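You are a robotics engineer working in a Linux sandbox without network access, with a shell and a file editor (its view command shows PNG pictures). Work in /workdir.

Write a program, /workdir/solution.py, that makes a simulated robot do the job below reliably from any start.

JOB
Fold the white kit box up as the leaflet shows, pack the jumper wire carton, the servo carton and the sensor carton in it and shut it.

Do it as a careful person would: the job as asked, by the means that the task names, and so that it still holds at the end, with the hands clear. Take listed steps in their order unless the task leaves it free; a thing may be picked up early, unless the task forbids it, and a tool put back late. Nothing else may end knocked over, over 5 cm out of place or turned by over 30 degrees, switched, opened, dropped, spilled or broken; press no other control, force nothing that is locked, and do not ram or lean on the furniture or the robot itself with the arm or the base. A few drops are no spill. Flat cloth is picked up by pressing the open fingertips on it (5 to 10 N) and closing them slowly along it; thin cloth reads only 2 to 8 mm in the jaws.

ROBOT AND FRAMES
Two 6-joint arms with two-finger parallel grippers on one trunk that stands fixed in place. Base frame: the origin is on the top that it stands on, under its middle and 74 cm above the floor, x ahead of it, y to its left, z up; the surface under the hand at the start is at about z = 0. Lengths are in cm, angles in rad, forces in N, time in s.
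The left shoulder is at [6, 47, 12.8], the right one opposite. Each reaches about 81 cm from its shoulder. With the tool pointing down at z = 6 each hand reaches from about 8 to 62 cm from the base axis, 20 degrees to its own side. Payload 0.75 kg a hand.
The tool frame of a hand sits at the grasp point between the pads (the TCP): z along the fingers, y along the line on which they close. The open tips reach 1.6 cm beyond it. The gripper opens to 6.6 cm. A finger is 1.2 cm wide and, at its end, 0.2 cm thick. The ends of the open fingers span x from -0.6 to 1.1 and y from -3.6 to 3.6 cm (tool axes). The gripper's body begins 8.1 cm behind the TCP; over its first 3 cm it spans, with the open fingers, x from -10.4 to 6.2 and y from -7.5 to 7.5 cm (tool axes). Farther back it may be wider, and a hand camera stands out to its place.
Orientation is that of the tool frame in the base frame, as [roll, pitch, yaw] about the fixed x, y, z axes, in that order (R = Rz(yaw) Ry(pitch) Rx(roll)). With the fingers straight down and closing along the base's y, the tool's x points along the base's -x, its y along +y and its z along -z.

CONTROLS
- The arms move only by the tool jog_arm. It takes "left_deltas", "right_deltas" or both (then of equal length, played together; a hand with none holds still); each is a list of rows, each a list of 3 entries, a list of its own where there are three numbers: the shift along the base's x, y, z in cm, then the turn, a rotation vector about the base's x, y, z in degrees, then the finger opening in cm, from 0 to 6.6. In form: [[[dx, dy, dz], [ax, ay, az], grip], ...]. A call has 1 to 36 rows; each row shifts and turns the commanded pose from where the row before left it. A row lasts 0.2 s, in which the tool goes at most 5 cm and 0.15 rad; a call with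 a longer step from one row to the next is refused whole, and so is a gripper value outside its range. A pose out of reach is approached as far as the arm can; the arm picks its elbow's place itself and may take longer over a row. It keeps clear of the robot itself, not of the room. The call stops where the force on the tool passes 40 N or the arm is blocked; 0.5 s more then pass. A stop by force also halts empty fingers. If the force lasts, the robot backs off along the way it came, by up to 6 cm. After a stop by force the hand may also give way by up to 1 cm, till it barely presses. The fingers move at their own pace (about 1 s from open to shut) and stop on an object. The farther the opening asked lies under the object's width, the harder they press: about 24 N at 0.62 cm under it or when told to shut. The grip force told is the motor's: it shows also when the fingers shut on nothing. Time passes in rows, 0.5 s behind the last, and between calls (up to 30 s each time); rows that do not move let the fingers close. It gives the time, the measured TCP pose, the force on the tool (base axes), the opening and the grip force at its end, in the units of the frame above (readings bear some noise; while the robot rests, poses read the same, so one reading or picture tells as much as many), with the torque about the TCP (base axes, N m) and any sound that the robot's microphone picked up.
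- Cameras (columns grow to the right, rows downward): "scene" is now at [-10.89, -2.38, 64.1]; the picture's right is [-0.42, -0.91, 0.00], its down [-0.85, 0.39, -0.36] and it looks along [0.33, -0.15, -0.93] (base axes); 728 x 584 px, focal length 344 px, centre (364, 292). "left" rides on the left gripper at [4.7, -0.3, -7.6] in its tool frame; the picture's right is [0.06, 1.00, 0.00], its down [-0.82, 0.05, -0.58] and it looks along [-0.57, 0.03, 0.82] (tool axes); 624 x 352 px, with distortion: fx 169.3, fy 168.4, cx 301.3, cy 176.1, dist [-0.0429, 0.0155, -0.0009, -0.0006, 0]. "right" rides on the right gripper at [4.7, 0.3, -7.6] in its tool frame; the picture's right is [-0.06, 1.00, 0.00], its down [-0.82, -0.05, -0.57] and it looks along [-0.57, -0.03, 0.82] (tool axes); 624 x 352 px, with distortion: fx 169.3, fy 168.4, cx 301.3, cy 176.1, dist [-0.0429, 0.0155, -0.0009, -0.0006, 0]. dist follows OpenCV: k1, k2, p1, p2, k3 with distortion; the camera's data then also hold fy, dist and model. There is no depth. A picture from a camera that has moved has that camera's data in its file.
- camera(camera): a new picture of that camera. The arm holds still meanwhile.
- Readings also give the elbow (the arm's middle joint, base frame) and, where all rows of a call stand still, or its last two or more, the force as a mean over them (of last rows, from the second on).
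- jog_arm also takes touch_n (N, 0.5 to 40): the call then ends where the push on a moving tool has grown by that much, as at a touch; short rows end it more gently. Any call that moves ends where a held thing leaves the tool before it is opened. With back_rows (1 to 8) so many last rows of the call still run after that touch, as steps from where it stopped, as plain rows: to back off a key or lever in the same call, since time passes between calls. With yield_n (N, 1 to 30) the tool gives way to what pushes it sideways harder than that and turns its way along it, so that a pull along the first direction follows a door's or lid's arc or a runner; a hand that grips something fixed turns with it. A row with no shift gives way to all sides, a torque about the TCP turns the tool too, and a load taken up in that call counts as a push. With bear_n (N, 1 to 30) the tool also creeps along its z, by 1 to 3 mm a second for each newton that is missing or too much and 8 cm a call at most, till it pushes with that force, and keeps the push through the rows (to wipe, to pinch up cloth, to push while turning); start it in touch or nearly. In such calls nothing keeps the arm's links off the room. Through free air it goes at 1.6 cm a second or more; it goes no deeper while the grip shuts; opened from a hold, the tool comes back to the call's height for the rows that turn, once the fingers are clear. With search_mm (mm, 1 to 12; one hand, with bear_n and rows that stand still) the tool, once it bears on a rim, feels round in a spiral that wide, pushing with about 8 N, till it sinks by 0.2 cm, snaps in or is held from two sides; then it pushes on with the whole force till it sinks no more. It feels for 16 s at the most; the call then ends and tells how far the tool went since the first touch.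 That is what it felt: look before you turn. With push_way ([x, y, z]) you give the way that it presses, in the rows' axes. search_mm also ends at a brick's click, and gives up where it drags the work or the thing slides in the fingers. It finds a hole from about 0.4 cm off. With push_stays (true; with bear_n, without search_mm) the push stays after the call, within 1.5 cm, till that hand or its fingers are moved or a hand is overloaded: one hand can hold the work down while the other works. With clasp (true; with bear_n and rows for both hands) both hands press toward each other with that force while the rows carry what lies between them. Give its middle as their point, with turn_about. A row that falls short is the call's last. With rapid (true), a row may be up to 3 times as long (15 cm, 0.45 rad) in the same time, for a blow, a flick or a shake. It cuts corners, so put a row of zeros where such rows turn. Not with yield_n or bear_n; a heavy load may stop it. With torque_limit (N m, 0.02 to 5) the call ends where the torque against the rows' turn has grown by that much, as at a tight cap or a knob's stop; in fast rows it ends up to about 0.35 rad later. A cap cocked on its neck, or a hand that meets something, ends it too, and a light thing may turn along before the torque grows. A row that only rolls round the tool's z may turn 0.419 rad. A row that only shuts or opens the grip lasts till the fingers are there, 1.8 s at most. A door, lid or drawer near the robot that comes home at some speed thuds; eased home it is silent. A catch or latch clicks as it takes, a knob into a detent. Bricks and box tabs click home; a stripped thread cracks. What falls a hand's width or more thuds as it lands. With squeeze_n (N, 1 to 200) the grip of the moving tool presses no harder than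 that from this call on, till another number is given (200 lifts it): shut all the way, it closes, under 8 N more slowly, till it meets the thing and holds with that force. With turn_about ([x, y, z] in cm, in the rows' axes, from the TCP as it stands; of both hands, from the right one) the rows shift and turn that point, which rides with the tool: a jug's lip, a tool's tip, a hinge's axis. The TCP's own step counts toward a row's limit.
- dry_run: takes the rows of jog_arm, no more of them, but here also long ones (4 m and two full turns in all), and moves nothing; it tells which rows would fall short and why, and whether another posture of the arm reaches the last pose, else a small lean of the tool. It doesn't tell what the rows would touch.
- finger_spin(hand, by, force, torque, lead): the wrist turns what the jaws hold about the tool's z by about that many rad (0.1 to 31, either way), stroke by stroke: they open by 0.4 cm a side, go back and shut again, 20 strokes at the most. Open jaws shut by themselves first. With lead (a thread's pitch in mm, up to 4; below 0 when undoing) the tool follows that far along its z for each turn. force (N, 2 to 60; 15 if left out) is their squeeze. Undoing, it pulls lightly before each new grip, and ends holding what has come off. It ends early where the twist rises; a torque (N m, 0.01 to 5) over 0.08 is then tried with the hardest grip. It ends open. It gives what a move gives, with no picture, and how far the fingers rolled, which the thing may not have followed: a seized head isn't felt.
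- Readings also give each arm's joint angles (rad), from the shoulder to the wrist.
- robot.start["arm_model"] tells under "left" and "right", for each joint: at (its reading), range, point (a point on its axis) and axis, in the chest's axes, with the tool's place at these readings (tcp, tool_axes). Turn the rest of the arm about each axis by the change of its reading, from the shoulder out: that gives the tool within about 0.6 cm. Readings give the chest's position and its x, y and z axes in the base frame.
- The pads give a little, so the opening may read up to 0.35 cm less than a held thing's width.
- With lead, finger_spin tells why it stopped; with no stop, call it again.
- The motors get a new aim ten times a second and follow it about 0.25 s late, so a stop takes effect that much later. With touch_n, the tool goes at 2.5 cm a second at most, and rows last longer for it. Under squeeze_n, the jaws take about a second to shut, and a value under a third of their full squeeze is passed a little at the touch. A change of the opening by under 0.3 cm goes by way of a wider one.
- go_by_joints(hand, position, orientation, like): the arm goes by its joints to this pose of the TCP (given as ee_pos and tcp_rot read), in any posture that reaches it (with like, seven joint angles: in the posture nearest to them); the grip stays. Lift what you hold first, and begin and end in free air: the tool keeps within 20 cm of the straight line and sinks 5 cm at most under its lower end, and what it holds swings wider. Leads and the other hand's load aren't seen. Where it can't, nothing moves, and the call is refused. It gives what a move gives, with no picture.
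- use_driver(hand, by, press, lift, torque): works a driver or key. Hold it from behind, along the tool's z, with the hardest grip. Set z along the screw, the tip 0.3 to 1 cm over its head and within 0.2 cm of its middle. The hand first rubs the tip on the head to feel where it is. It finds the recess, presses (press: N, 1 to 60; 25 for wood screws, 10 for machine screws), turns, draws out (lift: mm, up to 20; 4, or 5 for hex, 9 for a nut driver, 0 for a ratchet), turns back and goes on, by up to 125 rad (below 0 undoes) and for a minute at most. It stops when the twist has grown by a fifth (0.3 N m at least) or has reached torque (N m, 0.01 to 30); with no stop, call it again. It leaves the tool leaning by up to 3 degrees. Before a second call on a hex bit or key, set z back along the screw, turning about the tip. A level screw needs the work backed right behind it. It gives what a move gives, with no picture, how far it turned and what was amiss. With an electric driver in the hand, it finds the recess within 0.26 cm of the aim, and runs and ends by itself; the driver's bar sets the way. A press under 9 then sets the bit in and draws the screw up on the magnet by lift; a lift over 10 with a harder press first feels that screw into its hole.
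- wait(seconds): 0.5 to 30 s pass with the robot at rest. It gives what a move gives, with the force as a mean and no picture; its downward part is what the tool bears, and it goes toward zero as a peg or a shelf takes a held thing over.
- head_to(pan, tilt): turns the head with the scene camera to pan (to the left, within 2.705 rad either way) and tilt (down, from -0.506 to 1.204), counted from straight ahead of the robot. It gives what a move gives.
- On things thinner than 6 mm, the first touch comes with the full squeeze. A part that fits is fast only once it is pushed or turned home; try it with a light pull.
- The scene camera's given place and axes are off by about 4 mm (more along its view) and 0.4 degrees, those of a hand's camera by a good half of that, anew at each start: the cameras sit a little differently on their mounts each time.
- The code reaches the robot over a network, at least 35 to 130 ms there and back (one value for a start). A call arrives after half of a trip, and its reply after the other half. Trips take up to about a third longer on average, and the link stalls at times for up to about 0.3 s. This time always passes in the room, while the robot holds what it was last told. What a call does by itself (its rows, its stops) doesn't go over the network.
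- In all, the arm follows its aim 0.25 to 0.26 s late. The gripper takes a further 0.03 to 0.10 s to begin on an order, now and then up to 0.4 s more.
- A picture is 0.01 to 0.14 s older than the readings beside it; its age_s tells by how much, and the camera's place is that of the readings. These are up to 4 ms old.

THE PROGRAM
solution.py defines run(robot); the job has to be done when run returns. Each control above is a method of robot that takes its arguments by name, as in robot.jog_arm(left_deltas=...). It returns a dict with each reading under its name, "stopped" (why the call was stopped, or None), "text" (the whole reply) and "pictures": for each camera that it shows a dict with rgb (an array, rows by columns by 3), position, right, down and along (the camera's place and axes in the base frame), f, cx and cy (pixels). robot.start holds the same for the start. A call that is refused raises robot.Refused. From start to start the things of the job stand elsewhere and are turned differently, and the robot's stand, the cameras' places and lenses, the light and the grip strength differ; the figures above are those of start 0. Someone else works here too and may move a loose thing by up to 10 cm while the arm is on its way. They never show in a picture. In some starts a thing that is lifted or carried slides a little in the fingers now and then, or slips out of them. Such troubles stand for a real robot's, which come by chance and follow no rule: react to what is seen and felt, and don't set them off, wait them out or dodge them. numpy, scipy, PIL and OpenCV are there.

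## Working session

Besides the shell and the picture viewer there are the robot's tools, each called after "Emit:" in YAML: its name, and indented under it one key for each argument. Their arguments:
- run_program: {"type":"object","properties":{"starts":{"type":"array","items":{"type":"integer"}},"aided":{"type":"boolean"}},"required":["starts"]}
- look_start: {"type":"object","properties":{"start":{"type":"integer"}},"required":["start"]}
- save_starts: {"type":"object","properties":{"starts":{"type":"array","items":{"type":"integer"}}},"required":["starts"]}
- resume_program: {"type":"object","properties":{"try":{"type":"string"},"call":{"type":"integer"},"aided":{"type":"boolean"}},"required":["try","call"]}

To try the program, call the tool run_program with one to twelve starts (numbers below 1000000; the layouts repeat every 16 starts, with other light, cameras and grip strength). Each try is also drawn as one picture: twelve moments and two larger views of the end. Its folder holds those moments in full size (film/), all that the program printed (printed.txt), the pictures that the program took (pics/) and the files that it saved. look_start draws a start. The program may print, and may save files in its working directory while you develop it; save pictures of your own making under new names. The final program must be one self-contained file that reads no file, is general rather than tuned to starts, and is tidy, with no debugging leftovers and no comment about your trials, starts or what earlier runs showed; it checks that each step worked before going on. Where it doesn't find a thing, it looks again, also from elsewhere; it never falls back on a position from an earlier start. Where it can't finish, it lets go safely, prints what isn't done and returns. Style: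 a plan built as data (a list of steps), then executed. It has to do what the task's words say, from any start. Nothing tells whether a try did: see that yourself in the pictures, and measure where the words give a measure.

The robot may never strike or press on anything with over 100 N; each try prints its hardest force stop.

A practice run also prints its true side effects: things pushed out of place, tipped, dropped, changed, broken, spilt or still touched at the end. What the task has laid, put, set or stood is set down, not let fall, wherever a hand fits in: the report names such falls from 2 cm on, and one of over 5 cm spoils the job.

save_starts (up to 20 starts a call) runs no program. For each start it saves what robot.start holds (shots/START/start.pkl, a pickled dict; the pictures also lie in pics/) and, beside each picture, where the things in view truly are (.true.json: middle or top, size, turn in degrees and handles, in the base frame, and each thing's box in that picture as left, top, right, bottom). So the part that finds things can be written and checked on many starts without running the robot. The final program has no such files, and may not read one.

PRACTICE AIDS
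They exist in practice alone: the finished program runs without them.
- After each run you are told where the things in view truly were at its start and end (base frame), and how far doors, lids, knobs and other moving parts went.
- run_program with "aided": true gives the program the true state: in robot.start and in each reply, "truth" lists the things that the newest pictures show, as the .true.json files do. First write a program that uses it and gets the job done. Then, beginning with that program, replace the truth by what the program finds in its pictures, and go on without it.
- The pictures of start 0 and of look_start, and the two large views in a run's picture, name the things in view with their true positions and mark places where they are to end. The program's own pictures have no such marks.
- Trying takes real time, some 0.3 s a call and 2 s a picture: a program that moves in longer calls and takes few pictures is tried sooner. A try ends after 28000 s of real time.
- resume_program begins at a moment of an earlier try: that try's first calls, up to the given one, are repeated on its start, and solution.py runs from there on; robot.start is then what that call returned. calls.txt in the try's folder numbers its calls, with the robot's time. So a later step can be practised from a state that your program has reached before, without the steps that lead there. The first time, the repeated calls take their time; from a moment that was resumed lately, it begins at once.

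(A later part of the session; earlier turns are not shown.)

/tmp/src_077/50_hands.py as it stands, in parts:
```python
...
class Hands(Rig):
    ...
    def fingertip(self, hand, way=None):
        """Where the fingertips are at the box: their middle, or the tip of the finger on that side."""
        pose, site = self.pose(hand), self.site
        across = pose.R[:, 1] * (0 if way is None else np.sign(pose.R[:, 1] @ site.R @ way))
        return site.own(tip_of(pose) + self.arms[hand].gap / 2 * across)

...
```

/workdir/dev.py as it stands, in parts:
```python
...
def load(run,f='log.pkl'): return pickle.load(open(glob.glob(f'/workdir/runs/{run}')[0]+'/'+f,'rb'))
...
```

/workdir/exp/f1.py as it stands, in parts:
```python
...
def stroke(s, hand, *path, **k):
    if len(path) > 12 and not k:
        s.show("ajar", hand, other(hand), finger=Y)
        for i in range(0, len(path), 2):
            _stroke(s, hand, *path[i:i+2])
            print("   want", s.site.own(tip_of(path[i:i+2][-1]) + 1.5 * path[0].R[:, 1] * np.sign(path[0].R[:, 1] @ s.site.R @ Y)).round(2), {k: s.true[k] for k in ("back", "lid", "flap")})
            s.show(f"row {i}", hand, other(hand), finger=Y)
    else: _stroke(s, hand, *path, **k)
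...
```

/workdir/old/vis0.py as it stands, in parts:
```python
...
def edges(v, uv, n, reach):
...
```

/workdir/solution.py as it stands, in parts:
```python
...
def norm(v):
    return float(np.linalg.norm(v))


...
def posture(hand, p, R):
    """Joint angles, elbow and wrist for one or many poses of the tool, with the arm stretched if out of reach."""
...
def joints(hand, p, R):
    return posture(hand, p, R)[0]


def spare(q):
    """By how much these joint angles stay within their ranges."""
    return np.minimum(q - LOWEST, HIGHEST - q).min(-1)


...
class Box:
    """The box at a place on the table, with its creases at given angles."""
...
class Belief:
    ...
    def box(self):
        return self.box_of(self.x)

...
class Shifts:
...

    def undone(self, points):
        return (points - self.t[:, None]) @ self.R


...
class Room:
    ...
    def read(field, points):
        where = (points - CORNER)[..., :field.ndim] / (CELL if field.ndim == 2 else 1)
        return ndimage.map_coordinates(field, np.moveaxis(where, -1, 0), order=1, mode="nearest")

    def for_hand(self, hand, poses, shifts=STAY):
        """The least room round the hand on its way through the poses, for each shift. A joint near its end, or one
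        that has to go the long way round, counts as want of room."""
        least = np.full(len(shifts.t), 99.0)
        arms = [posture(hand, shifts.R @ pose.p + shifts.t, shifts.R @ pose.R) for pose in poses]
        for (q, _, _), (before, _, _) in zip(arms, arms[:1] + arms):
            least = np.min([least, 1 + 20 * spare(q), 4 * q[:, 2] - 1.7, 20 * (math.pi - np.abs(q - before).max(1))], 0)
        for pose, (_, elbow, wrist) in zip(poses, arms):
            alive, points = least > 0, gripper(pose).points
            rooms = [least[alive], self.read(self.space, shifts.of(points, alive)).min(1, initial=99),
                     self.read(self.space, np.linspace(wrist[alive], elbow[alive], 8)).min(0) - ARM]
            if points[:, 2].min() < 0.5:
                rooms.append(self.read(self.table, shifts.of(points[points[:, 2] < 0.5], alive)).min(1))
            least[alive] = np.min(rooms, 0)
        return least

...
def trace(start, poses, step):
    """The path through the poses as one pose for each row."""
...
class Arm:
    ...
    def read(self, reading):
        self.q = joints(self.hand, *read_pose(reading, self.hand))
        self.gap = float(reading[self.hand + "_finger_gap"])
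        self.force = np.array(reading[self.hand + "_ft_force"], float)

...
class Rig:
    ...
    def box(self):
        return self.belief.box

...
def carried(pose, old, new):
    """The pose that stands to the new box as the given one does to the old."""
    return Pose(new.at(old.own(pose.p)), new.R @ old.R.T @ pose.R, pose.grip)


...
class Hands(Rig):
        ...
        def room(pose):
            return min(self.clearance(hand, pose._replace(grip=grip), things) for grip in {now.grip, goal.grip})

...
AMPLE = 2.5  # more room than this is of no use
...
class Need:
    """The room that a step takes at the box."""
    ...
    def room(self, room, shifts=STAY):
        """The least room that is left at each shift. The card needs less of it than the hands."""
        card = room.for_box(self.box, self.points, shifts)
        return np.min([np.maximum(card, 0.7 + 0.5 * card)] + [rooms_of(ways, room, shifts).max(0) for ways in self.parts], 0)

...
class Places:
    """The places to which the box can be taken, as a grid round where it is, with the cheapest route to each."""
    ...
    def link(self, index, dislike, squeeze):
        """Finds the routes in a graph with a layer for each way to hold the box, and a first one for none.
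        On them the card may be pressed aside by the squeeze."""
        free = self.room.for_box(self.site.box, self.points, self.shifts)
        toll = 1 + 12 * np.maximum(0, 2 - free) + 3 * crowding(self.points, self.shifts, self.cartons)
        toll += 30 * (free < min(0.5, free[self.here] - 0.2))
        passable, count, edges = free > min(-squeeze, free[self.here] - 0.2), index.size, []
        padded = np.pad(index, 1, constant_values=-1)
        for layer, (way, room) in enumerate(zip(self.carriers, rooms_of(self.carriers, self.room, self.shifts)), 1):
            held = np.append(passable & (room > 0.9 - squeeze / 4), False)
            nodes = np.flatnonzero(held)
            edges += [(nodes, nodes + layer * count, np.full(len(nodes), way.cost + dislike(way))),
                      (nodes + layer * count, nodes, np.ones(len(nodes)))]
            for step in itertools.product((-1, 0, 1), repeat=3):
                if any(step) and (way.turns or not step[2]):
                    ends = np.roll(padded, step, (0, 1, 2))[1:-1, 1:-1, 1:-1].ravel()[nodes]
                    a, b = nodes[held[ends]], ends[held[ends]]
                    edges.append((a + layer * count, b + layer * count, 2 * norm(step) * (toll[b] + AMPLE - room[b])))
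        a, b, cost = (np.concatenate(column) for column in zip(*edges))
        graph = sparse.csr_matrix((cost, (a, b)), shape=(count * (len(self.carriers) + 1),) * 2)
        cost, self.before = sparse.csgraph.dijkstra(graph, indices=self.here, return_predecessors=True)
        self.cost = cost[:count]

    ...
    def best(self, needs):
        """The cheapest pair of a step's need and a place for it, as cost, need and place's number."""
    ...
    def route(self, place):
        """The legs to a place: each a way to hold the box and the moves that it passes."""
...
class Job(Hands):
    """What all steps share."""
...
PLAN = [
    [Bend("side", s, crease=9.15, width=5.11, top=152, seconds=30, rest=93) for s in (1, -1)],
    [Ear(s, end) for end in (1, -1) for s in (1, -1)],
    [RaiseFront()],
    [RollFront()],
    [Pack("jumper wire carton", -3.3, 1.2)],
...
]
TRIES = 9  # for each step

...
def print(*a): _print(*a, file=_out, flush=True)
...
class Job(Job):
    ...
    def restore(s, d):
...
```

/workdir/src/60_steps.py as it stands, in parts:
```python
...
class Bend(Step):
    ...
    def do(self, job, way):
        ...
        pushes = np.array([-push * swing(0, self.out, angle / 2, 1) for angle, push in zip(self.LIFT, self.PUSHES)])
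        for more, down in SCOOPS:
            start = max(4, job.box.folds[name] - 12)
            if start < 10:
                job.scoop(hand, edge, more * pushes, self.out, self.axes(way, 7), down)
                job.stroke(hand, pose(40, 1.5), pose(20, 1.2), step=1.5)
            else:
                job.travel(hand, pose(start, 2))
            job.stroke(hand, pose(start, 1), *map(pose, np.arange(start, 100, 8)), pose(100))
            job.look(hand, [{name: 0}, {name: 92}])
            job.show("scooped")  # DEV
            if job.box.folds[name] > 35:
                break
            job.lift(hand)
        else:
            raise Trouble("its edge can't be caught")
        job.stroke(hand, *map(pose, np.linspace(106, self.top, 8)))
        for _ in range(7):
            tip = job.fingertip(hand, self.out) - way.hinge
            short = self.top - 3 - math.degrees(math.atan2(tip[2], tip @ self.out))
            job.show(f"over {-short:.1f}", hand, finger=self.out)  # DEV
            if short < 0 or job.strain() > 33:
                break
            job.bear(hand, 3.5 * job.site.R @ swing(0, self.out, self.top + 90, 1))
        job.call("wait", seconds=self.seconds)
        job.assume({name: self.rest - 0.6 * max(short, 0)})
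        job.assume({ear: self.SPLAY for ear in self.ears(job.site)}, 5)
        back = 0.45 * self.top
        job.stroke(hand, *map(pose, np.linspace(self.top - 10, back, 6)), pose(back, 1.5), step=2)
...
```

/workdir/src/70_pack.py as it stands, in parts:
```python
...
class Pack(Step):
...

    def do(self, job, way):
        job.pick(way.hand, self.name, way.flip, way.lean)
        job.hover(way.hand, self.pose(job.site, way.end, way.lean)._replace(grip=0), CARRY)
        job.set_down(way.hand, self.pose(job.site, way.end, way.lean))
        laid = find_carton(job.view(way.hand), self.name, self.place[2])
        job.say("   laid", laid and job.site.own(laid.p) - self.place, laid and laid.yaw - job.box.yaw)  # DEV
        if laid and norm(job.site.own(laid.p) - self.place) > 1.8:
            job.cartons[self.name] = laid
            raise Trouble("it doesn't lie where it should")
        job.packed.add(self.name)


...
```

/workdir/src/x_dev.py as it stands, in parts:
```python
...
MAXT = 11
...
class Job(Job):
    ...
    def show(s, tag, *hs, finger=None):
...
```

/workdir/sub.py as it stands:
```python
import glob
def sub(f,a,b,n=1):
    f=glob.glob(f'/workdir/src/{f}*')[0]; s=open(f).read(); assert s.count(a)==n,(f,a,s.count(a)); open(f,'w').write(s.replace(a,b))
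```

```bash
cd /workdir && sed -n '40,200p' runs/078_start111/out.txt | grep -v "look#\|find\|others" | cut -c1-180 | head -24; echo; grep -v "look#\|find\|others\|aside\|near \|gripped\|down" runs/077_start79/out.txt | cut -c1-180 | sed -n '1,42p'
```

```text
#56 144s located (6.6,1.9,-9.0,t0)  
plan the far side sq 0.4 cost 90 room 2.3 move [  8. -14.  21.] legs [8]
   ! 162.4 ["right hand out of reach, approached as far as the arm can: row 22 (row 22: the arm would meet the robot's body"]
   strayed? 0.47 0.47
   ! 168.9 ['stopped in row 3 (left hand): the force on the tool passed its limit at 40 N (the readings are from after the ']
Trouble with the far side: a move was stopped (stopped in row 3 (left hand): the force on the tool passed its limit at 40 N (the readings are from after the stop); the commanded po
#70 169s trouble (7.0,1.5,-8.0,t0)   |l [ 1.86 21.73  0.39] F=[-4 -3 -1] g=0.00 |r [ 2.33 -5.45  0.73] F=[  2 -10   2] g=0.03
   leads [ 0.    0.    0.5   0.38 -0.6 ]
#79 187s located (7.1,1.6,-8.0,t0)  
plan the far side sq 0.4 cost 115 room 2.3 move [  8. -12.  21.] legs [2, 8]
   strayed? 0.48 0.48
#86 202s carried (5.6,3.3,-8.0,t0)   |l [-0.04  5.91  0.33] F=[  7 -13   6] g=0.00
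#89 209s located (5.4,3.7,-8.0,t0)  
plan the far side sq 0.4 cost 81 room 2.3 move [ 10. -14.  21.] legs [8]
Trouble with the far side: the right hand can't reach where it has to go.
#100 231s trouble (5.4,3.7,-8.0,t0)   |l [ 1.98 20.16  0.37] F=[-1  0 18] g=0.00 |r [  3.98 -17.16   0.54] F=[-3  1 17] g=0.03
   leads [ 0.   -0.12 -0.07  0.01 -0.49]
#105 245s located (5.4,3.6,-8.0,t0)  
plan the far side sq 0.4 cost 124 room 1.2 move [  6. -18.   0.] legs [12]
#110 261s carried (8.9,-12.9,-14.0,t0)   |l [8.05 1.14 0.31] F=[-8  9  9] g=0.00
#113 268s located (9.0,-12.7,-14.0,t0)  
plan the far side sq 0.4 cost 102 room 2.5 move [ 2. -8.  0.] legs [6]
   aside sensor carton right 180 0 Lying(p=array([ 37., -18.,   0.]), yaw=np.float64(113.58427429199219))
   near Lying(p=array([ 21.72, -36.02,   0.  ]), yaw=67.91412353515625) [21.4, -36.2, 1.0] -112.0

#19 39s begun (1.4,18.8,-9.0,t0)  
plan the far side sq 0.4 cost 428 room 2.1 move [  4. -30.  21.] legs [10, 7]
#28 63s located (1.4,18.8,-9.0,t0)  
plan the far side sq 0.4 cost 359 room 2.1 move [  4. -30.  21.] legs [10, 7]
#37 88s located (1.4,18.8,-9.0,t0)  
plan the far side sq 0.4 cost 264 room 2.2 move [  4. -30.  21.] legs [10, 7]
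#46 113s located (1.4,18.8,-9.0,t0)  
plan the far side sq 0.4 cost 159 room 2.2 move [  4. -30.  21.] legs [10, 8]
   strayed? 0.27 0.27
#53 130s carried (6.4,2.1,-8.0,t0)   |l [ 10.3  -12.74   0.16] F=[-8 14 13] g=0.00
#56 138s located (6.6,2.2,-8.0,t0)  
plan the far side sq 0.4 cost 90 room 2.3 move [  8. -14.  21.] legs [8]
   strayed? 0.66 0.66
   ! 155.9 ["right hand out of reach, approached as far as the arm can: row 23 (row 23: the arm would meet the robot's body"]
   strayed? 0.47 0.47
   ! 162.6 ['stopped in row 2 (left hand): the force on the tool passed its limit at 49 N (the readings are from after the ']
Trouble with the far side: a move was stopped (stopped in row 2 (left hand): the force on the tool passed its limit at 49 N (the readings are from after the stop); the commanded po
#71 163s trouble (6.7,1.9,-8.0,t0)   |l [ 2.03 21.92  0.31] F=[-2 -4  1] g=0.00 |r [ 2.08 -5.2   0.76] F=[ 3 -8  0] g=0.00
   leads [ 0.    0.    0.43  0.32 -0.66]
#80 182s located (6.7,2.0,-8.0,t0)  
plan the far side sq 0.4 cost 91 room 2.3 move [  8. -14.  21.] legs [8]
   strayed? 0.59 0.59
   strayed? 0.43 0.43
   ! 204.9 ['stopped in row 5 (left hand): the force on the tool passed its limit at 40 N (the readings are from after the ']
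Trouble with the far side: a move was stopped (stopped in row 5 (left hand): the force on the tool passed its limit at 40 N (the readings are from after the stop); the commanded po
#92 205s trouble (7.8,0.4,-4.0,t0)   |l [ 1.5  20.48  0.28] F=[-1 -7 -3] g=0.00 |r [ 3.64 -6.43  0.73] F=[  0 -10   3] g=0.00
   leads [ 0.   -0.61 -0.01 -0.33 -0.74]
#101 223s located (7.9,0.4,-4.0,t0)  
plan the far side sq 0.4 cost 70 room 2.3 move [  8. -10.  21.] legs [6]
   ! 247.5 ['stopped in row 3 (left hand): the force on the tool passed its limit at 40 N (the readings are from after the ']
Trouble with the far side: a move was stopped (stopped in row 3 (left hand): the force on the tool passed its limit at 40 N (the readings are from after the stop); the commanded po
#117 248s trouble (8.1,0.0,-3.0,t0)   |l [ 1.84 19.89  0.25] F=[-1 -5 -1] g=0.00 |r [  4.05 -17.07   0.74] F=[0 0 1] g=0.00
   leads [ 0.   -0.53  0.05 -0.17 -0.65]
#126 264s located (8.1,0.0,-3.0,t0)  
plan the far side sq 0.4 cost 92 room 2.3 move [  6. -12.  14.] legs [7]
   ! 290.5 ['stopped in row 5 (left hand): the force on the tool passed its limit at 40 N (the readings are from after the ']
Trouble with the far side: a move was stopped (stopped in row 5 (left hand): the force on the tool passed its limit at 40 N (the readings are from after the stop); the commanded po
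#142 290s trouble (8.9,-1.3,0.0,t0)   |l [ 1.79 18.62  0.21] F=[  1 -10   1] g=0.00 |r [  5.72 -18.12   0.6 ] F=[ -6 -14  22] g=0.00
   leads [ 0.   -0.56  0.06 -0.14 -0.66]
#151 308s located (8.8,-1.0,0.0,t0)  
plan the far side sq 0.4 cost 114 room 2.3 move [ 8. -8. 21.] legs [5]
   strayed? 0.45 0.45
```

```bash
cd /workdir && cat > t20.py <<'EOF'
import pickle, numpy as np, sys, os
os.chdir('/tmp')
src=open('/workdir/solution.py').read(); G={'__name__':'x'}; exec(compile(src,'s','exec'),G); globals().update({k:v for k,v in G.items() if k!='print' and not k.startswith('__')})
H=pickle.load(open('/workdir/runs/078_start111/state.pkl','rb'))
h=[x for x in H if abs(x[0]-209)<1][0]
j=Job.__new__(Job); j.restore(h[1])
needs=[Need(s,j) for s in PLAN[0]]
places=Places(j.site,j.room,j.cartons,lambda way:50*j.shunned[way.name],0.4)
cost,need,place=places.best(needs); legs=places.route(place)
way,moves=legs[0]; print(way.name,moves)
for hand,(pose,) in way.poses.items():
    path=[carried(pose,j.box,Box(*(j.box.place+m))) for m in moves]
    for p in trace(path[0],path,1): q=joints(hand,p.p,p.R); print(hand,q.round(2),round(spare(q),3))
EOF
python3 t20.py | grep -v "^left"
```

```text
(('left', (2, 20, 20)), ('right', (4, -17, 32))) [[  0.   0.   0.]
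 [  2.  -2.   7.]
 [  4.  -4.  14.]
 [  4.  -6.  14.]
 [  4.  -8.  14.]
 [  6. -10.  14.]
 [  8. -12.  21.]
 [ 10. -14.  21.]]
right [ 1.58 -0.05  2.55 -0.68  0.11  0.79] -0.006
right [ 1.53 -0.06  2.56 -0.37  0.09  0.43] -0.03
right [ 1.48 -0.07  2.57  0.09  0.08 -0.1 ] -0.039
right [ 1.42 -0.08  2.58  0.53  0.09 -0.6 ] -0.026
right [ 1.37 -0.08  2.58  0.81  0.12 -0.94] 0.003
right [ 1.32 -0.08  2.59  0.95  0.16 -1.16] 0.038
right [ 1.26 -0.08  2.59  1.03  0.2  -1.3 ] 0.077
right [ 1.21 -0.08  2.58  1.07  0.24 -1.4 ] 0.116
right [ 1.16 -0.07  2.58  1.09  0.28 -1.48] 0.156
right [ 1.11 -0.07  2.57  1.09  0.32 -1.55] 0.197
right [ 1.06 -0.06  2.56  1.09  0.36 -1.61] 0.236
right [ 1.04 -0.08  2.59  1.1   0.37 -1.64] 0.246
right [ 1.01 -0.11  2.62  1.1   0.38 -1.66] 0.257
right [ 0.99 -0.13  2.65  1.11  0.39 -1.69] 0.27
right [ 0.96 -0.16  2.67  1.11  0.4  -1.72] 0.284
right [ 0.91 -0.16  2.68  1.1   0.43 -1.75] 0.31
right [ 0.86 -0.17  2.68  1.08  0.46 -1.78] 0.336
right [ 0.81 -0.17  2.68  1.07  0.48 -1.81] 0.363
right [ 0.76 -0.15  2.66  1.05  0.52 -1.85] 0.387
right [ 0.72 -0.13  2.64  1.02  0.56 -1.89] 0.409
right [ 0.67 -0.11  2.62  1.    0.59 -1.92] 0.433
right [ 0.64 -0.09  2.59  0.97  0.62 -1.95] 0.457
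right [ 0.6  -0.07  2.57  0.95  0.65 -1.98] 0.483
right [ 0.56 -0.06  2.56  0.93  0.68 -2.  ] 0.49
right [ 0.52 -0.05  2.55  0.92  0.7  -2.03] 0.498
right [ 0.48 -0.05  2.54  0.9   0.72 -2.05] 0.507
```

```bash
cd /workdir && nproc && python3 - <<'EOF'
from sub import sub
sub('60', '''    def do(self, job, way):
        def pose(degrees, beyond=-0.9):
            return self.pose(job.site, way, degrees, beyond)

        hand, name, along''', '''    def reach(self, job, way):
        """How far the working fingertip is from the crease, and at what angle."""
        tip = job.fingertip(way.hand, self.out) - way.hinge
        return math.hypot(tip[2], tip @ self.out), math.degrees(math.atan2(tip[2], tip @ self.out))

    def stand_up(self, job, way, start):
        """Slips the fingertip under the panel and raises it. A tip that butts against the edge instead is drawn back
        half way up; that leaves the panel wider ajar for another go."""
        path = [self.pose(job.site, way, degrees, -0.9) for degrees in (*np.arange(start, 100, 8), 100)]
        for _ in range(3):
            job.stroke(way.hand, self.pose(job.site, way, start, 1), *path[:6])
            job.show(f"half {self.reach(job, way)[0] - self.width:.2f}", way.hand)  # DEV
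            if self.reach(job, way)[0] < self.width - 0.3:
                return job.stroke(way.hand, *path[min(6, len(path) - 1):])
            job.stroke(way.hand, *[self.pose(job.site, way, start + up, 1.5) for up in (36, 16)], step=1.5)

    def do(self, job, way):
        def pose(degrees, beyond=-0.9):
            return self.pose(job.site, way, degrees, beyond)

        hand, name, along''')
sub('60', '''            job.stroke(hand, pose(start, 1), *map(pose, np.arange(start, 100, 8)), pose(100))
''', '''            self.stand_up(job, way, start)
''')
sub('60', '''            tip = job.fingertip(hand, self.out) - way.hinge
            short = self.top - 3 - math.degrees(math.atan2(tip[2], tip @ self.out))
''', '''            short = self.top - 3 - self.reach(job, way)[1]
''')
EOF
cat > exp/f2.py <<'EOF'

UNTIL = "lid"; MAXT = 1
EOF
./mk f2
```

```text
2
```

Emit:
resume_program:
  try: "078_start86"
  call: 360
  aided: true

```text
start 86: the program ran to its end; ended at 1005 s after 28 calls; force stops 0; side effects: none; picture: runs/081_start86/film.png
truly, at the start (base frame, cm): white kit box middle [25.4, 4.9, 0.2], turned -19.0 degrees; jumper wire carton middle [-0.2, -17.0, 0.9], turned -109.0 degrees; white kit box inside top [25.5, 5.1, 0.3], turned -19.0 degrees; servo carton middle [24.9, -26.6, 1.0], turned 128.0 degrees; sensor carton middle [34.3, -16.8, 1.0], turned 23.0 degrees; label printer power button middle [48.1, -40.2, 8.3], slid to -0.0 (shut 0.0, open 0.2); white kit box right side middle [36.4, 1.0, 0.2], turned to -0.0 degrees (shut 90.0, open 0.0); white kit box front wall middle [21.7, -5.7, 0.2], turned to 0.0 degrees (shut 90.0, open 0.0); white kit box right front ear middle [32.7, -9.6, 0.2], turned to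 -0.0 degrees (shut 90.0, open 0.0); white kit box wall top middle [20.7, -8.4, 0.2], turned to 0.0 degrees (shut 90.0, open 0.0); white kit box back wall middle [29.1, 15.5, 0.2], turned to -0.0 degrees (shut 90.0, open 0.0); white kit box inner wall middle [19.8, -11.1, 0.2], turned to 0.0 degrees (shut 90.0, open 0.0); white kit box right back ear middle [40.1, 11.6, 0.2], turned to 0.0 degrees (shut 90.0, open 0.0); white kit box left side middle [14.3, 8.8, 0.2], turned to 0.0 degrees (shut 90.0, open 0.0); white kit box left front ear middle [10.6, -1.8, 0.2], turned to 0.0 degrees (shut 90.0, open 0.0); label printer middle [56.9, -37.0, 6.5], turned -92.0 degrees
truly, at the end (base frame, cm): white kit box middle [23.2, -6.7, 0.2], turned -1.0 degrees; jumper wire carton middle [19.7, -5.9, 1.2], turned 88.0 degrees; white kit box inside top [23.2, -6.6, 0.3], turned -1.0 degrees; servo carton middle [26.5, -2.7, 1.3], turned 89.0 degrees; sensor carton middle [26.1, -10.2, 1.3], turned -91.0 degrees; label printer power button middle [48.1, -40.2, 8.3], slid to -0.0 (shut 0.0, open 0.2); white kit box lid flap middle [23.9, 24.1, 2.1], turned to 69.3 degrees (shut 90.0, open 0.0); white kit box wall top middle [23.0, -15.1, 5.3], turned to 81.0 degrees (shut 90.0, open 0.0); white kit box front wall middle [23.0, -15.4, 2.7], turned to 89.5 degrees (shut 90.0, open 0.0); white kit box inner wall middle [23.0, -14.7, 2.8], turned to 98.1 degrees (shut 90.0, open 0.0); white kit box left lid wing middle [15.4, 15.7, 2.1], turned to 100.3 degrees (shut 90.0, open 0.0); white kit box lid middle [23.7, 15.2, 0.2], turned to 0.0 degrees (shut 90.0, open 0.0); white kit box right lid wing middle [32.0, 15.3, 2.1], turned to 101.5 degrees (shut 90.0, open 0.0); label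 printer middle [56.9, -37.0, 6.5], turned -92.0 degrees
truly, parts that move: label printer power button slides from 0 (shut) to 2 (open) mm: -0 at the start, -0 to -0 on the way, -0 at the end; white kit box right side turns from 90 (shut) to 0 (open) degrees: -0 at the start, -0 to 90.1 on the way, 90.1 at the end; white kit box front wall turns from 90 (shut) to 0 (open) degrees: 0 at the start, 0 to 89.5 on the way, 89.5 at the end; white kit box right front ear turns from 90 (shut) to 0 (open) degrees: -0 at the start, -0 to 89.6 on the way, 89.6 at the end; white kit box wall top turns from 90 (shut) to 0 (open) degrees: 0 at the start, 0 to 81 on the way, 81 at the end; white kit box back wall turns from 90 (shut) to 0 (open) degrees: -0 at the start, -0.1 to -0 on the way, -0 at the end; white kit box inner wall turns from 90 (shut) to 0 (open) degrees: 0 at the start, 0 to 98.2 on the way, 98.1 at the end; white kit box right back ear turns from 90 (shut) to 0 (open) degrees: 0 at the start, 0 to 90.1 on the way, 90 at the end
```

```bash
cd /workdir; cut -c1-200 runs/081_start86/out.txt | grep -v "look#\|leads" | head -20
```

```text
resumed 956.6 956.7
plan the flap sq 0.4 cost 1 room 2.5 move [0. 0. 0.] legs []
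== the flap worth=2.5 hinge=[ 0.   30.04  0.15] yaw=180 lean=26 hand=left
   touch [-0.01  0.65 -0.15]
#371 974s pressed (23.2,-6.5,-2.0,t0)   |l [-0.18 34.23 -0.01] F=[-4 17 10] g=6.61 |r [-0.12 22.54  0.66] F=[ 0 -6 24] g=0.01
#375 982s half -0.07 (23.2,-6.6,-2.0,t0) P=25  |l [-0.22 32.33  2.52] F=[-4 27 -4] g=3.28
#377 986s half -0.72 (23.2,-6.6,-2.0,t0) P=42  |l [-0.15 31.53  2.82] F=[  2   5 -11] g=3.02
#379 988s scooped (23.2,-6.6,-2.0,t0) P=97 
#380 991s over -2.3 (23.2,-6.6,-2.0,t0) P=119  |l [-0.1  28.59  3.04] F=[-7 11  3] g=2.24
#381 991s over -1.0 (23.2,-6.6,-2.0,t0) P=121  |l [-0.1  28.51  3.03] F=[-6 10  2] g=2.22
#382 992s over 5.7 (23.2,-6.6,-2.0,t0) P=128  |l [-0.15 28.14  2.9 ] F=[-8  9  2] g=2.22
   find 0.77 [ 23.5  -7.1 358.4] 
#388 1005s located (23.2,-6.7,-1.0,t0) P=69 
Traceback (most recent call last):
  File "solution.py", line 2374, in run
    try: _run(robot)
  File "solution.py", line 2278, in run
    attempt(job, undone(job)[0])
  File "solution.py", line 2370, in attempt
    if UNTIL and UNTIL in str(steps[0]): raise RuntimeError("until")
```

```bash
cd /workdir && python3 - <<'EOF'
from sub import sub
sub('55', '''            nodes = np.flatnonzero(held)
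''', '''            nodes = np.flatnonzero(held)
            angles = np.hstack([joints(hand, *self.shifts.placed(pose)) for hand, (pose,) in way.poses.items()])
''')
sub('55', '''                    edges.append((a + layer * count, b + layer * count, 2 * norm(step) * (toll[b] + AMPLE - room[b])))
''', '''                    whirls = np.abs(angles[a] - angles[b]).max(1) > 0.9  # as a wrist does that is nearly straight
                    cost = 2 * norm(step) * (toll[b] + AMPLE - room[b]) + 150 * whirls
                    edges.append((a + layer * count, b + layer * count, cost))
''')
sub('30', '''    def undone(self, points):''', '''    def placed(self, pose):
        return self.R @ pose.p + self.t, self.R @ pose.R

    def undone(self, points):''')
sub('30', "posture(hand, shifts.R @ pose.p + shifts.t, shifts.R @ pose.R)", "posture(hand, *shifts.placed(pose))")
sub('90', "TRIES = 9 ", "TRIES = 12 ")
EOF
./mk; python3 t20.py | grep -v "^left\|^right"; ./mk final; awk 'length>120{print FILENAME": "FNR": "length": "$0}' solution.py | cut -c13-
```

```text
(('left', (0, 18, 16)),) [[  0.   0.   0.]
 [  0.  -2.   0.]
 [  0.  -4.   0.]
 [  0.  -6.   0.]
 [  0.  -8.   0.]
 [  0. -10.   0.]
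 [  0. -12.   0.]
 [  0. -14.   0.]
 [  0. -16.   0.]
 [  2. -18.   0.]
 [  4. -18.   0.]
 [  6. -20.   0.]]
 187: 123: RIM_BROWN = (RIM_OUT[:, 0] * np.sign(RIM_AT[:, 0]) > 0.7) & ~np.isin(RIM_PANEL, [NAMES.index(n) for n in ("floor", "lid")])
 301: 125:                 cv2.fillConvexPoly(mask, cv2.convexHull(np.round(4 * uv.clip(-3000, 3000)).astype(np.int32)), white, shift=2)
 387: 121:     count, blobs, stats, _ = cv2.connectedComponentsWithStats(coloured(*view.smooth.transpose(2, 0, 1)).astype(np.uint8))
 398: 129:         beside = middle + np.outer((1, -1), across * size[1] / 2)[:, None] + np.outer((-0.4, 0.4), np.cross(Z, across) * size[0])
 402: 122:             best = (miss, Lying(middle + across * np.sign(white[0] - white[1]) * STRIPE * size[1] / 2 - size[2] * Z, yaw))
 489: 121:         """Puts the view's camera where x has it. Gives the tool's chain and the twist of the camera for each unknown."""
 521: 121:             points = np.vstack([np.einsum("nij,nj->ni", R, own) + t] + ([rim @ links.R.T + links.p] if len(rim) else []))
 648: 123:         corners = cv2.boxPoints(cv2.minAreaRect(GROUND[patches(depth(wood) > -12, 0)[0] & wood][:, :2].astype(np.float32)))
 673: 123:         return within * (back > -0.3) * (back < 20) * np.clip(1.5 + back / math.tan(LEAFLET_LEAN * DEG), 0, LEAFLET_HEIGHT)
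 704: 122: FINGER_POINTS, BODY_POINTS = np.vstack([edge_points(FINGER[[0, 2]], 9), edge_points(FINGER[3:], 6)]), edge_points(BODY, 3)
 898: 122:         self.P = np.diag(np.r_[vec(0.05, 0.25, 0.1, 0.05, 0.05, 0.05, 0, 0.2, 0.15, 0.3, 0.3, 0) * DEG, np.zeros(6)] ** 2)
 1174: 124:         for height, back in itertools.product((0, 9, 13, 18, 26), (0 * X, 8 * SIDE[hand] * Y, 16 * SIDE[hand] * Y, -9 * X)):
 1178: 130:             ways.append([pose for a, b in zip(stops, stops[1:]) if norm(a.p - b.p) > 0.01 for pose in sweep(hand, a, b)] + [goal])
 1217: 122:         vague = {name: (angle, doubt) for name, angle in self.box.folds.items() if (doubt := self.belief.doubt(name)) > 7}
 1335: 125:         return np.min([np.maximum(card, 0.7 + 0.5 * card)] + [rooms_of(ways, room, shifts).max(0) for ways in self.parts], 0)
 1343: 124:         poses = [pose for way in ways or [ways[0] for ways in self.parts] for poses in way.poses.values() for pose in poses]
 1448: 124:         return Way({hand: [site.pose(point, slant(yaw), 3.0)]}, name=(hand, *point, yaw), turns=True, pinched=True, cost=20)
 1513: 128:         known = survey.outlines(self.box) + [hull(cast(survey.view, carton_solid(*one).points)) for one in self.cartons.items()]
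 1585: 129:                 places = Places(self.site, self.room, self.cartons, lambda way: 6 * tried + 50 * self.shunned[way.name], squeeze)
 1615: 127:         paths = {hand: [carried(pose, box, place)._replace(grip=0) for place in places] for hand, (pose,) in way.poses.items()}
 1667: 133:         self.stroke(hand, *[lifted(grasp(lying, flip, lean, OPEN), z) for z in (3, 0)], *[grasp(lying, flip, lean, 0)] * 4, step=1.5)
 1697: 126:         self.belief.touch(self.arms[hand], (self.site.at(self.fingertip(hand, out)) - landed.p) @ landed.R, sole(axes) - 0.05)
 1716: 121: SCOOPS = [(1.1, 6), (1.25, 9), (1, 2), (1.25, 6), (1.1, 9)]  # for each try, the push's factor and the force on the table
 1896: 122:         return [with_holders(site, ways, [(hand, pressing(site, hand, *spot)) for hand in HANDS for spot in spots[hand]])]
 1914: 129:         job.stroke(hand, *map(pose, np.linspace(self.TOP - 10, 90, 6)), *[pose(90, 2.6)] * 3, lifted(pose(90, 2.6), 4), step=1.2)
 1938: 124:     LIFT = [(0, 0, 0), (0, 1, 1), (0, 2.5, 2.5), (0, 5, 5), (1, 9, 9), (4, 13, 13), (9, 20, 14), (15, 32, 14), (22, 48, 14),
 2004: 123:         return [front_ways(job.site, [(-18.5, 3.5, -25, 4.4), (-9.7, 3.4, -25, 5.8), (-9.3, 3, -6, 2.8), (-9, 2.8, 0, 4.2),
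 2038: 124:             job.stroke(hand, *[low(eased, 5, job.fingertip(hand)[2])] * 3, *[low(eased, 5, 1.2)] * 2, *[low(0, 5, 1.2)] * 4)
 2125: 127:         return site.pose((upper + lower) / 2, slant(way.yaw, 0, -math.degrees(math.atan2(across[2], across[1]))), norm(across))
 2140: 132:             tuck.poses = {site.front: [*holds, self.cup(site, tuck, 60, 62), *[self.cup(site, tuck, *at) for at in self.TUCK[2::3]],
 2161: 136:         job.stroke(hand, *map(pose, np.linspace(way.top - 9, 20, 4)), *[free] * 3, free._replace(p=free.p - 4 * free.R[:, 2]), step=1.5)
```

```bash
cd /workdir && cp solution.py bak/pre_tidy.py && sed -n '296,303p;378,412p;486,492p;517,524p;644,650p;670,674p;700,706p' solution.py
```

```text
        cuts = [(name, shell[np.abs(shell[:, 0]) > 14], 0) for name, shell in SHELLS.items()]
        for name, shell, white in [(*face, 1) for face in SHELLS.items()] + cuts:
            points = box.on(name, shell)
            uv = self.pixels(points[self.local(points)[:, 2] > 1])
            if len(uv) > 2:
                cv2.fillConvexPoly(mask, cv2.convexHull(np.round(4 * uv.clip(-3000, 3000)).astype(np.int32)), white, shift=2)
        return mask > 0

    "sensor carton": Carton(vec(6.2, 4.4, 2.0), lambda r, g, b: (g > 1.4 * r + 4) & (g > 1.2 * b)),
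}
STRIPE = 0.29  # the share of a carton's width that is white


def find_carton(view, name, base=0.0):
    """Where the carton lies whose coloured top shows whole, or None."""
    size, coloured = CARTONS[name]
    top, best = base + size[2], (0.9, None)
    count, blobs, stats, _ = cv2.connectedComponentsWithStats(coloured(*view.smooth.transpose(2, 0, 1)).astype(np.uint8))
    for k, shade in itertools.product(np.flatnonzero(stats[1:, cv2.CC_STAT_AREA] > 40) + 1, (0.76, 0.86, 0.6)):
        rows, columns = np.nonzero(blobs == k)
        light = view.smooth[rows, columns].max(1)
        uv = np.c_[columns, rows][light > shade * np.percentile(light, 70)]
        points = view.ground(uv.astype(float), top)
        middle, (length, width), yaw = cv2.minAreaRect(points[:, :2].astype(np.float32))
        if width > length:
            length, width, yaw = width, length, yaw + 90
        middle, across = vec(*middle, top), turn(Z, yaw) @ Y
        grain = norm(middle - view.p) / view.f
        beside = middle + np.outer((1, -1), across * size[1] / 2)[:, None] + np.outer((-0.4, 0.4), np.cross(Z, across) * size[0])
        white = view.colours(view.pixels(beside)).min(2).mean(1)
        miss = abs(length + grain - size[0]) + abs(width + grain - (1 - STRIPE) * size[1]) + abs(shade - 0.76)
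        if miss < best[0]:
            best = (miss, Lying(middle + across * np.sign(white[0] - white[1]) * STRIPE * size[1] / 2 - size[2] * Z, yaw))
    return best[1]


def shows_carton(view, name, lying):
    """Whether the carton's colour shows where it is thought to lie."""
    size, coloured = CARTONS[name]
    top = [(along, across, 1) for along in np.linspace(-0.45, 0.45, 9) for across in np.linspace(-0.45, 0.45, 9)]
    return coloured(*view.colours(view.pixels(lying.p + top * size @ turn(Z, lying.yaw).T)).T).mean() > 0.45


            self.x, self.P = self.x + gain * (height - at[2]), self.P - np.outer(gain, H @ self.P)

    def place_camera(self, view, camera, arm, x):
        """Puts the view's camera where x has it. Gives the tool's chain and the twist of the camera for each unknown."""
        p, R = view.told
        links, moves = None, np.zeros((len(x), 6))
        if arm:
            """The points' places and how each moves across the camera's view for each unknown."""
            links, moves = self.place_camera(view, camera, arm, x)
            box = self.box_of(x)
            R, t = (np.array(part)[panel] for part in zip(*box.frames.values()))
            points = np.vstack([np.einsum("nij,nj->ni", R, own) + t] + ([rim @ links.R.T + links.p] if len(rim) else []))
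            moves = -moves
            moves[self.BOX] = box.twists()
            acts = np.zeros((len(points), len(x)))
        return best

    def table(self):
        wood = depth(self.wood) > 1
        corners = cv2.boxPoints(cv2.minAreaRect(GROUND[patches(depth(wood) > -12, 0)[0] & wood][:, :2].astype(np.float32)))
        return painted([np.c_[corners, np.zeros(4)]], 1.0)

        along, back = GROUND @ way - middle, GROUND @ away - foot
        bare = along[(depth(self.wood) > 0.5) & (np.abs(back - 2.5) < 0.5)]
        within = (along > bare[bare < 0].max(initial=-42)) & (along < bare[bare > 0].min(initial=42))
        return within * (back > -0.3) * (back < 20) * np.clip(1.5 + back / math.tan(LEAFLET_LEAN * DEG), 0, LEAFLET_HEIGHT)

        out.append(grid[((grid == low) | (grid == high)).sum(1) >= 2])
    return np.vstack(out)


FINGER_POINTS, BODY_POINTS = np.vstack([edge_points(FINGER[[0, 2]], 9), edge_points(FINGER[3:], 6)]), edge_points(BODY, 3)
```

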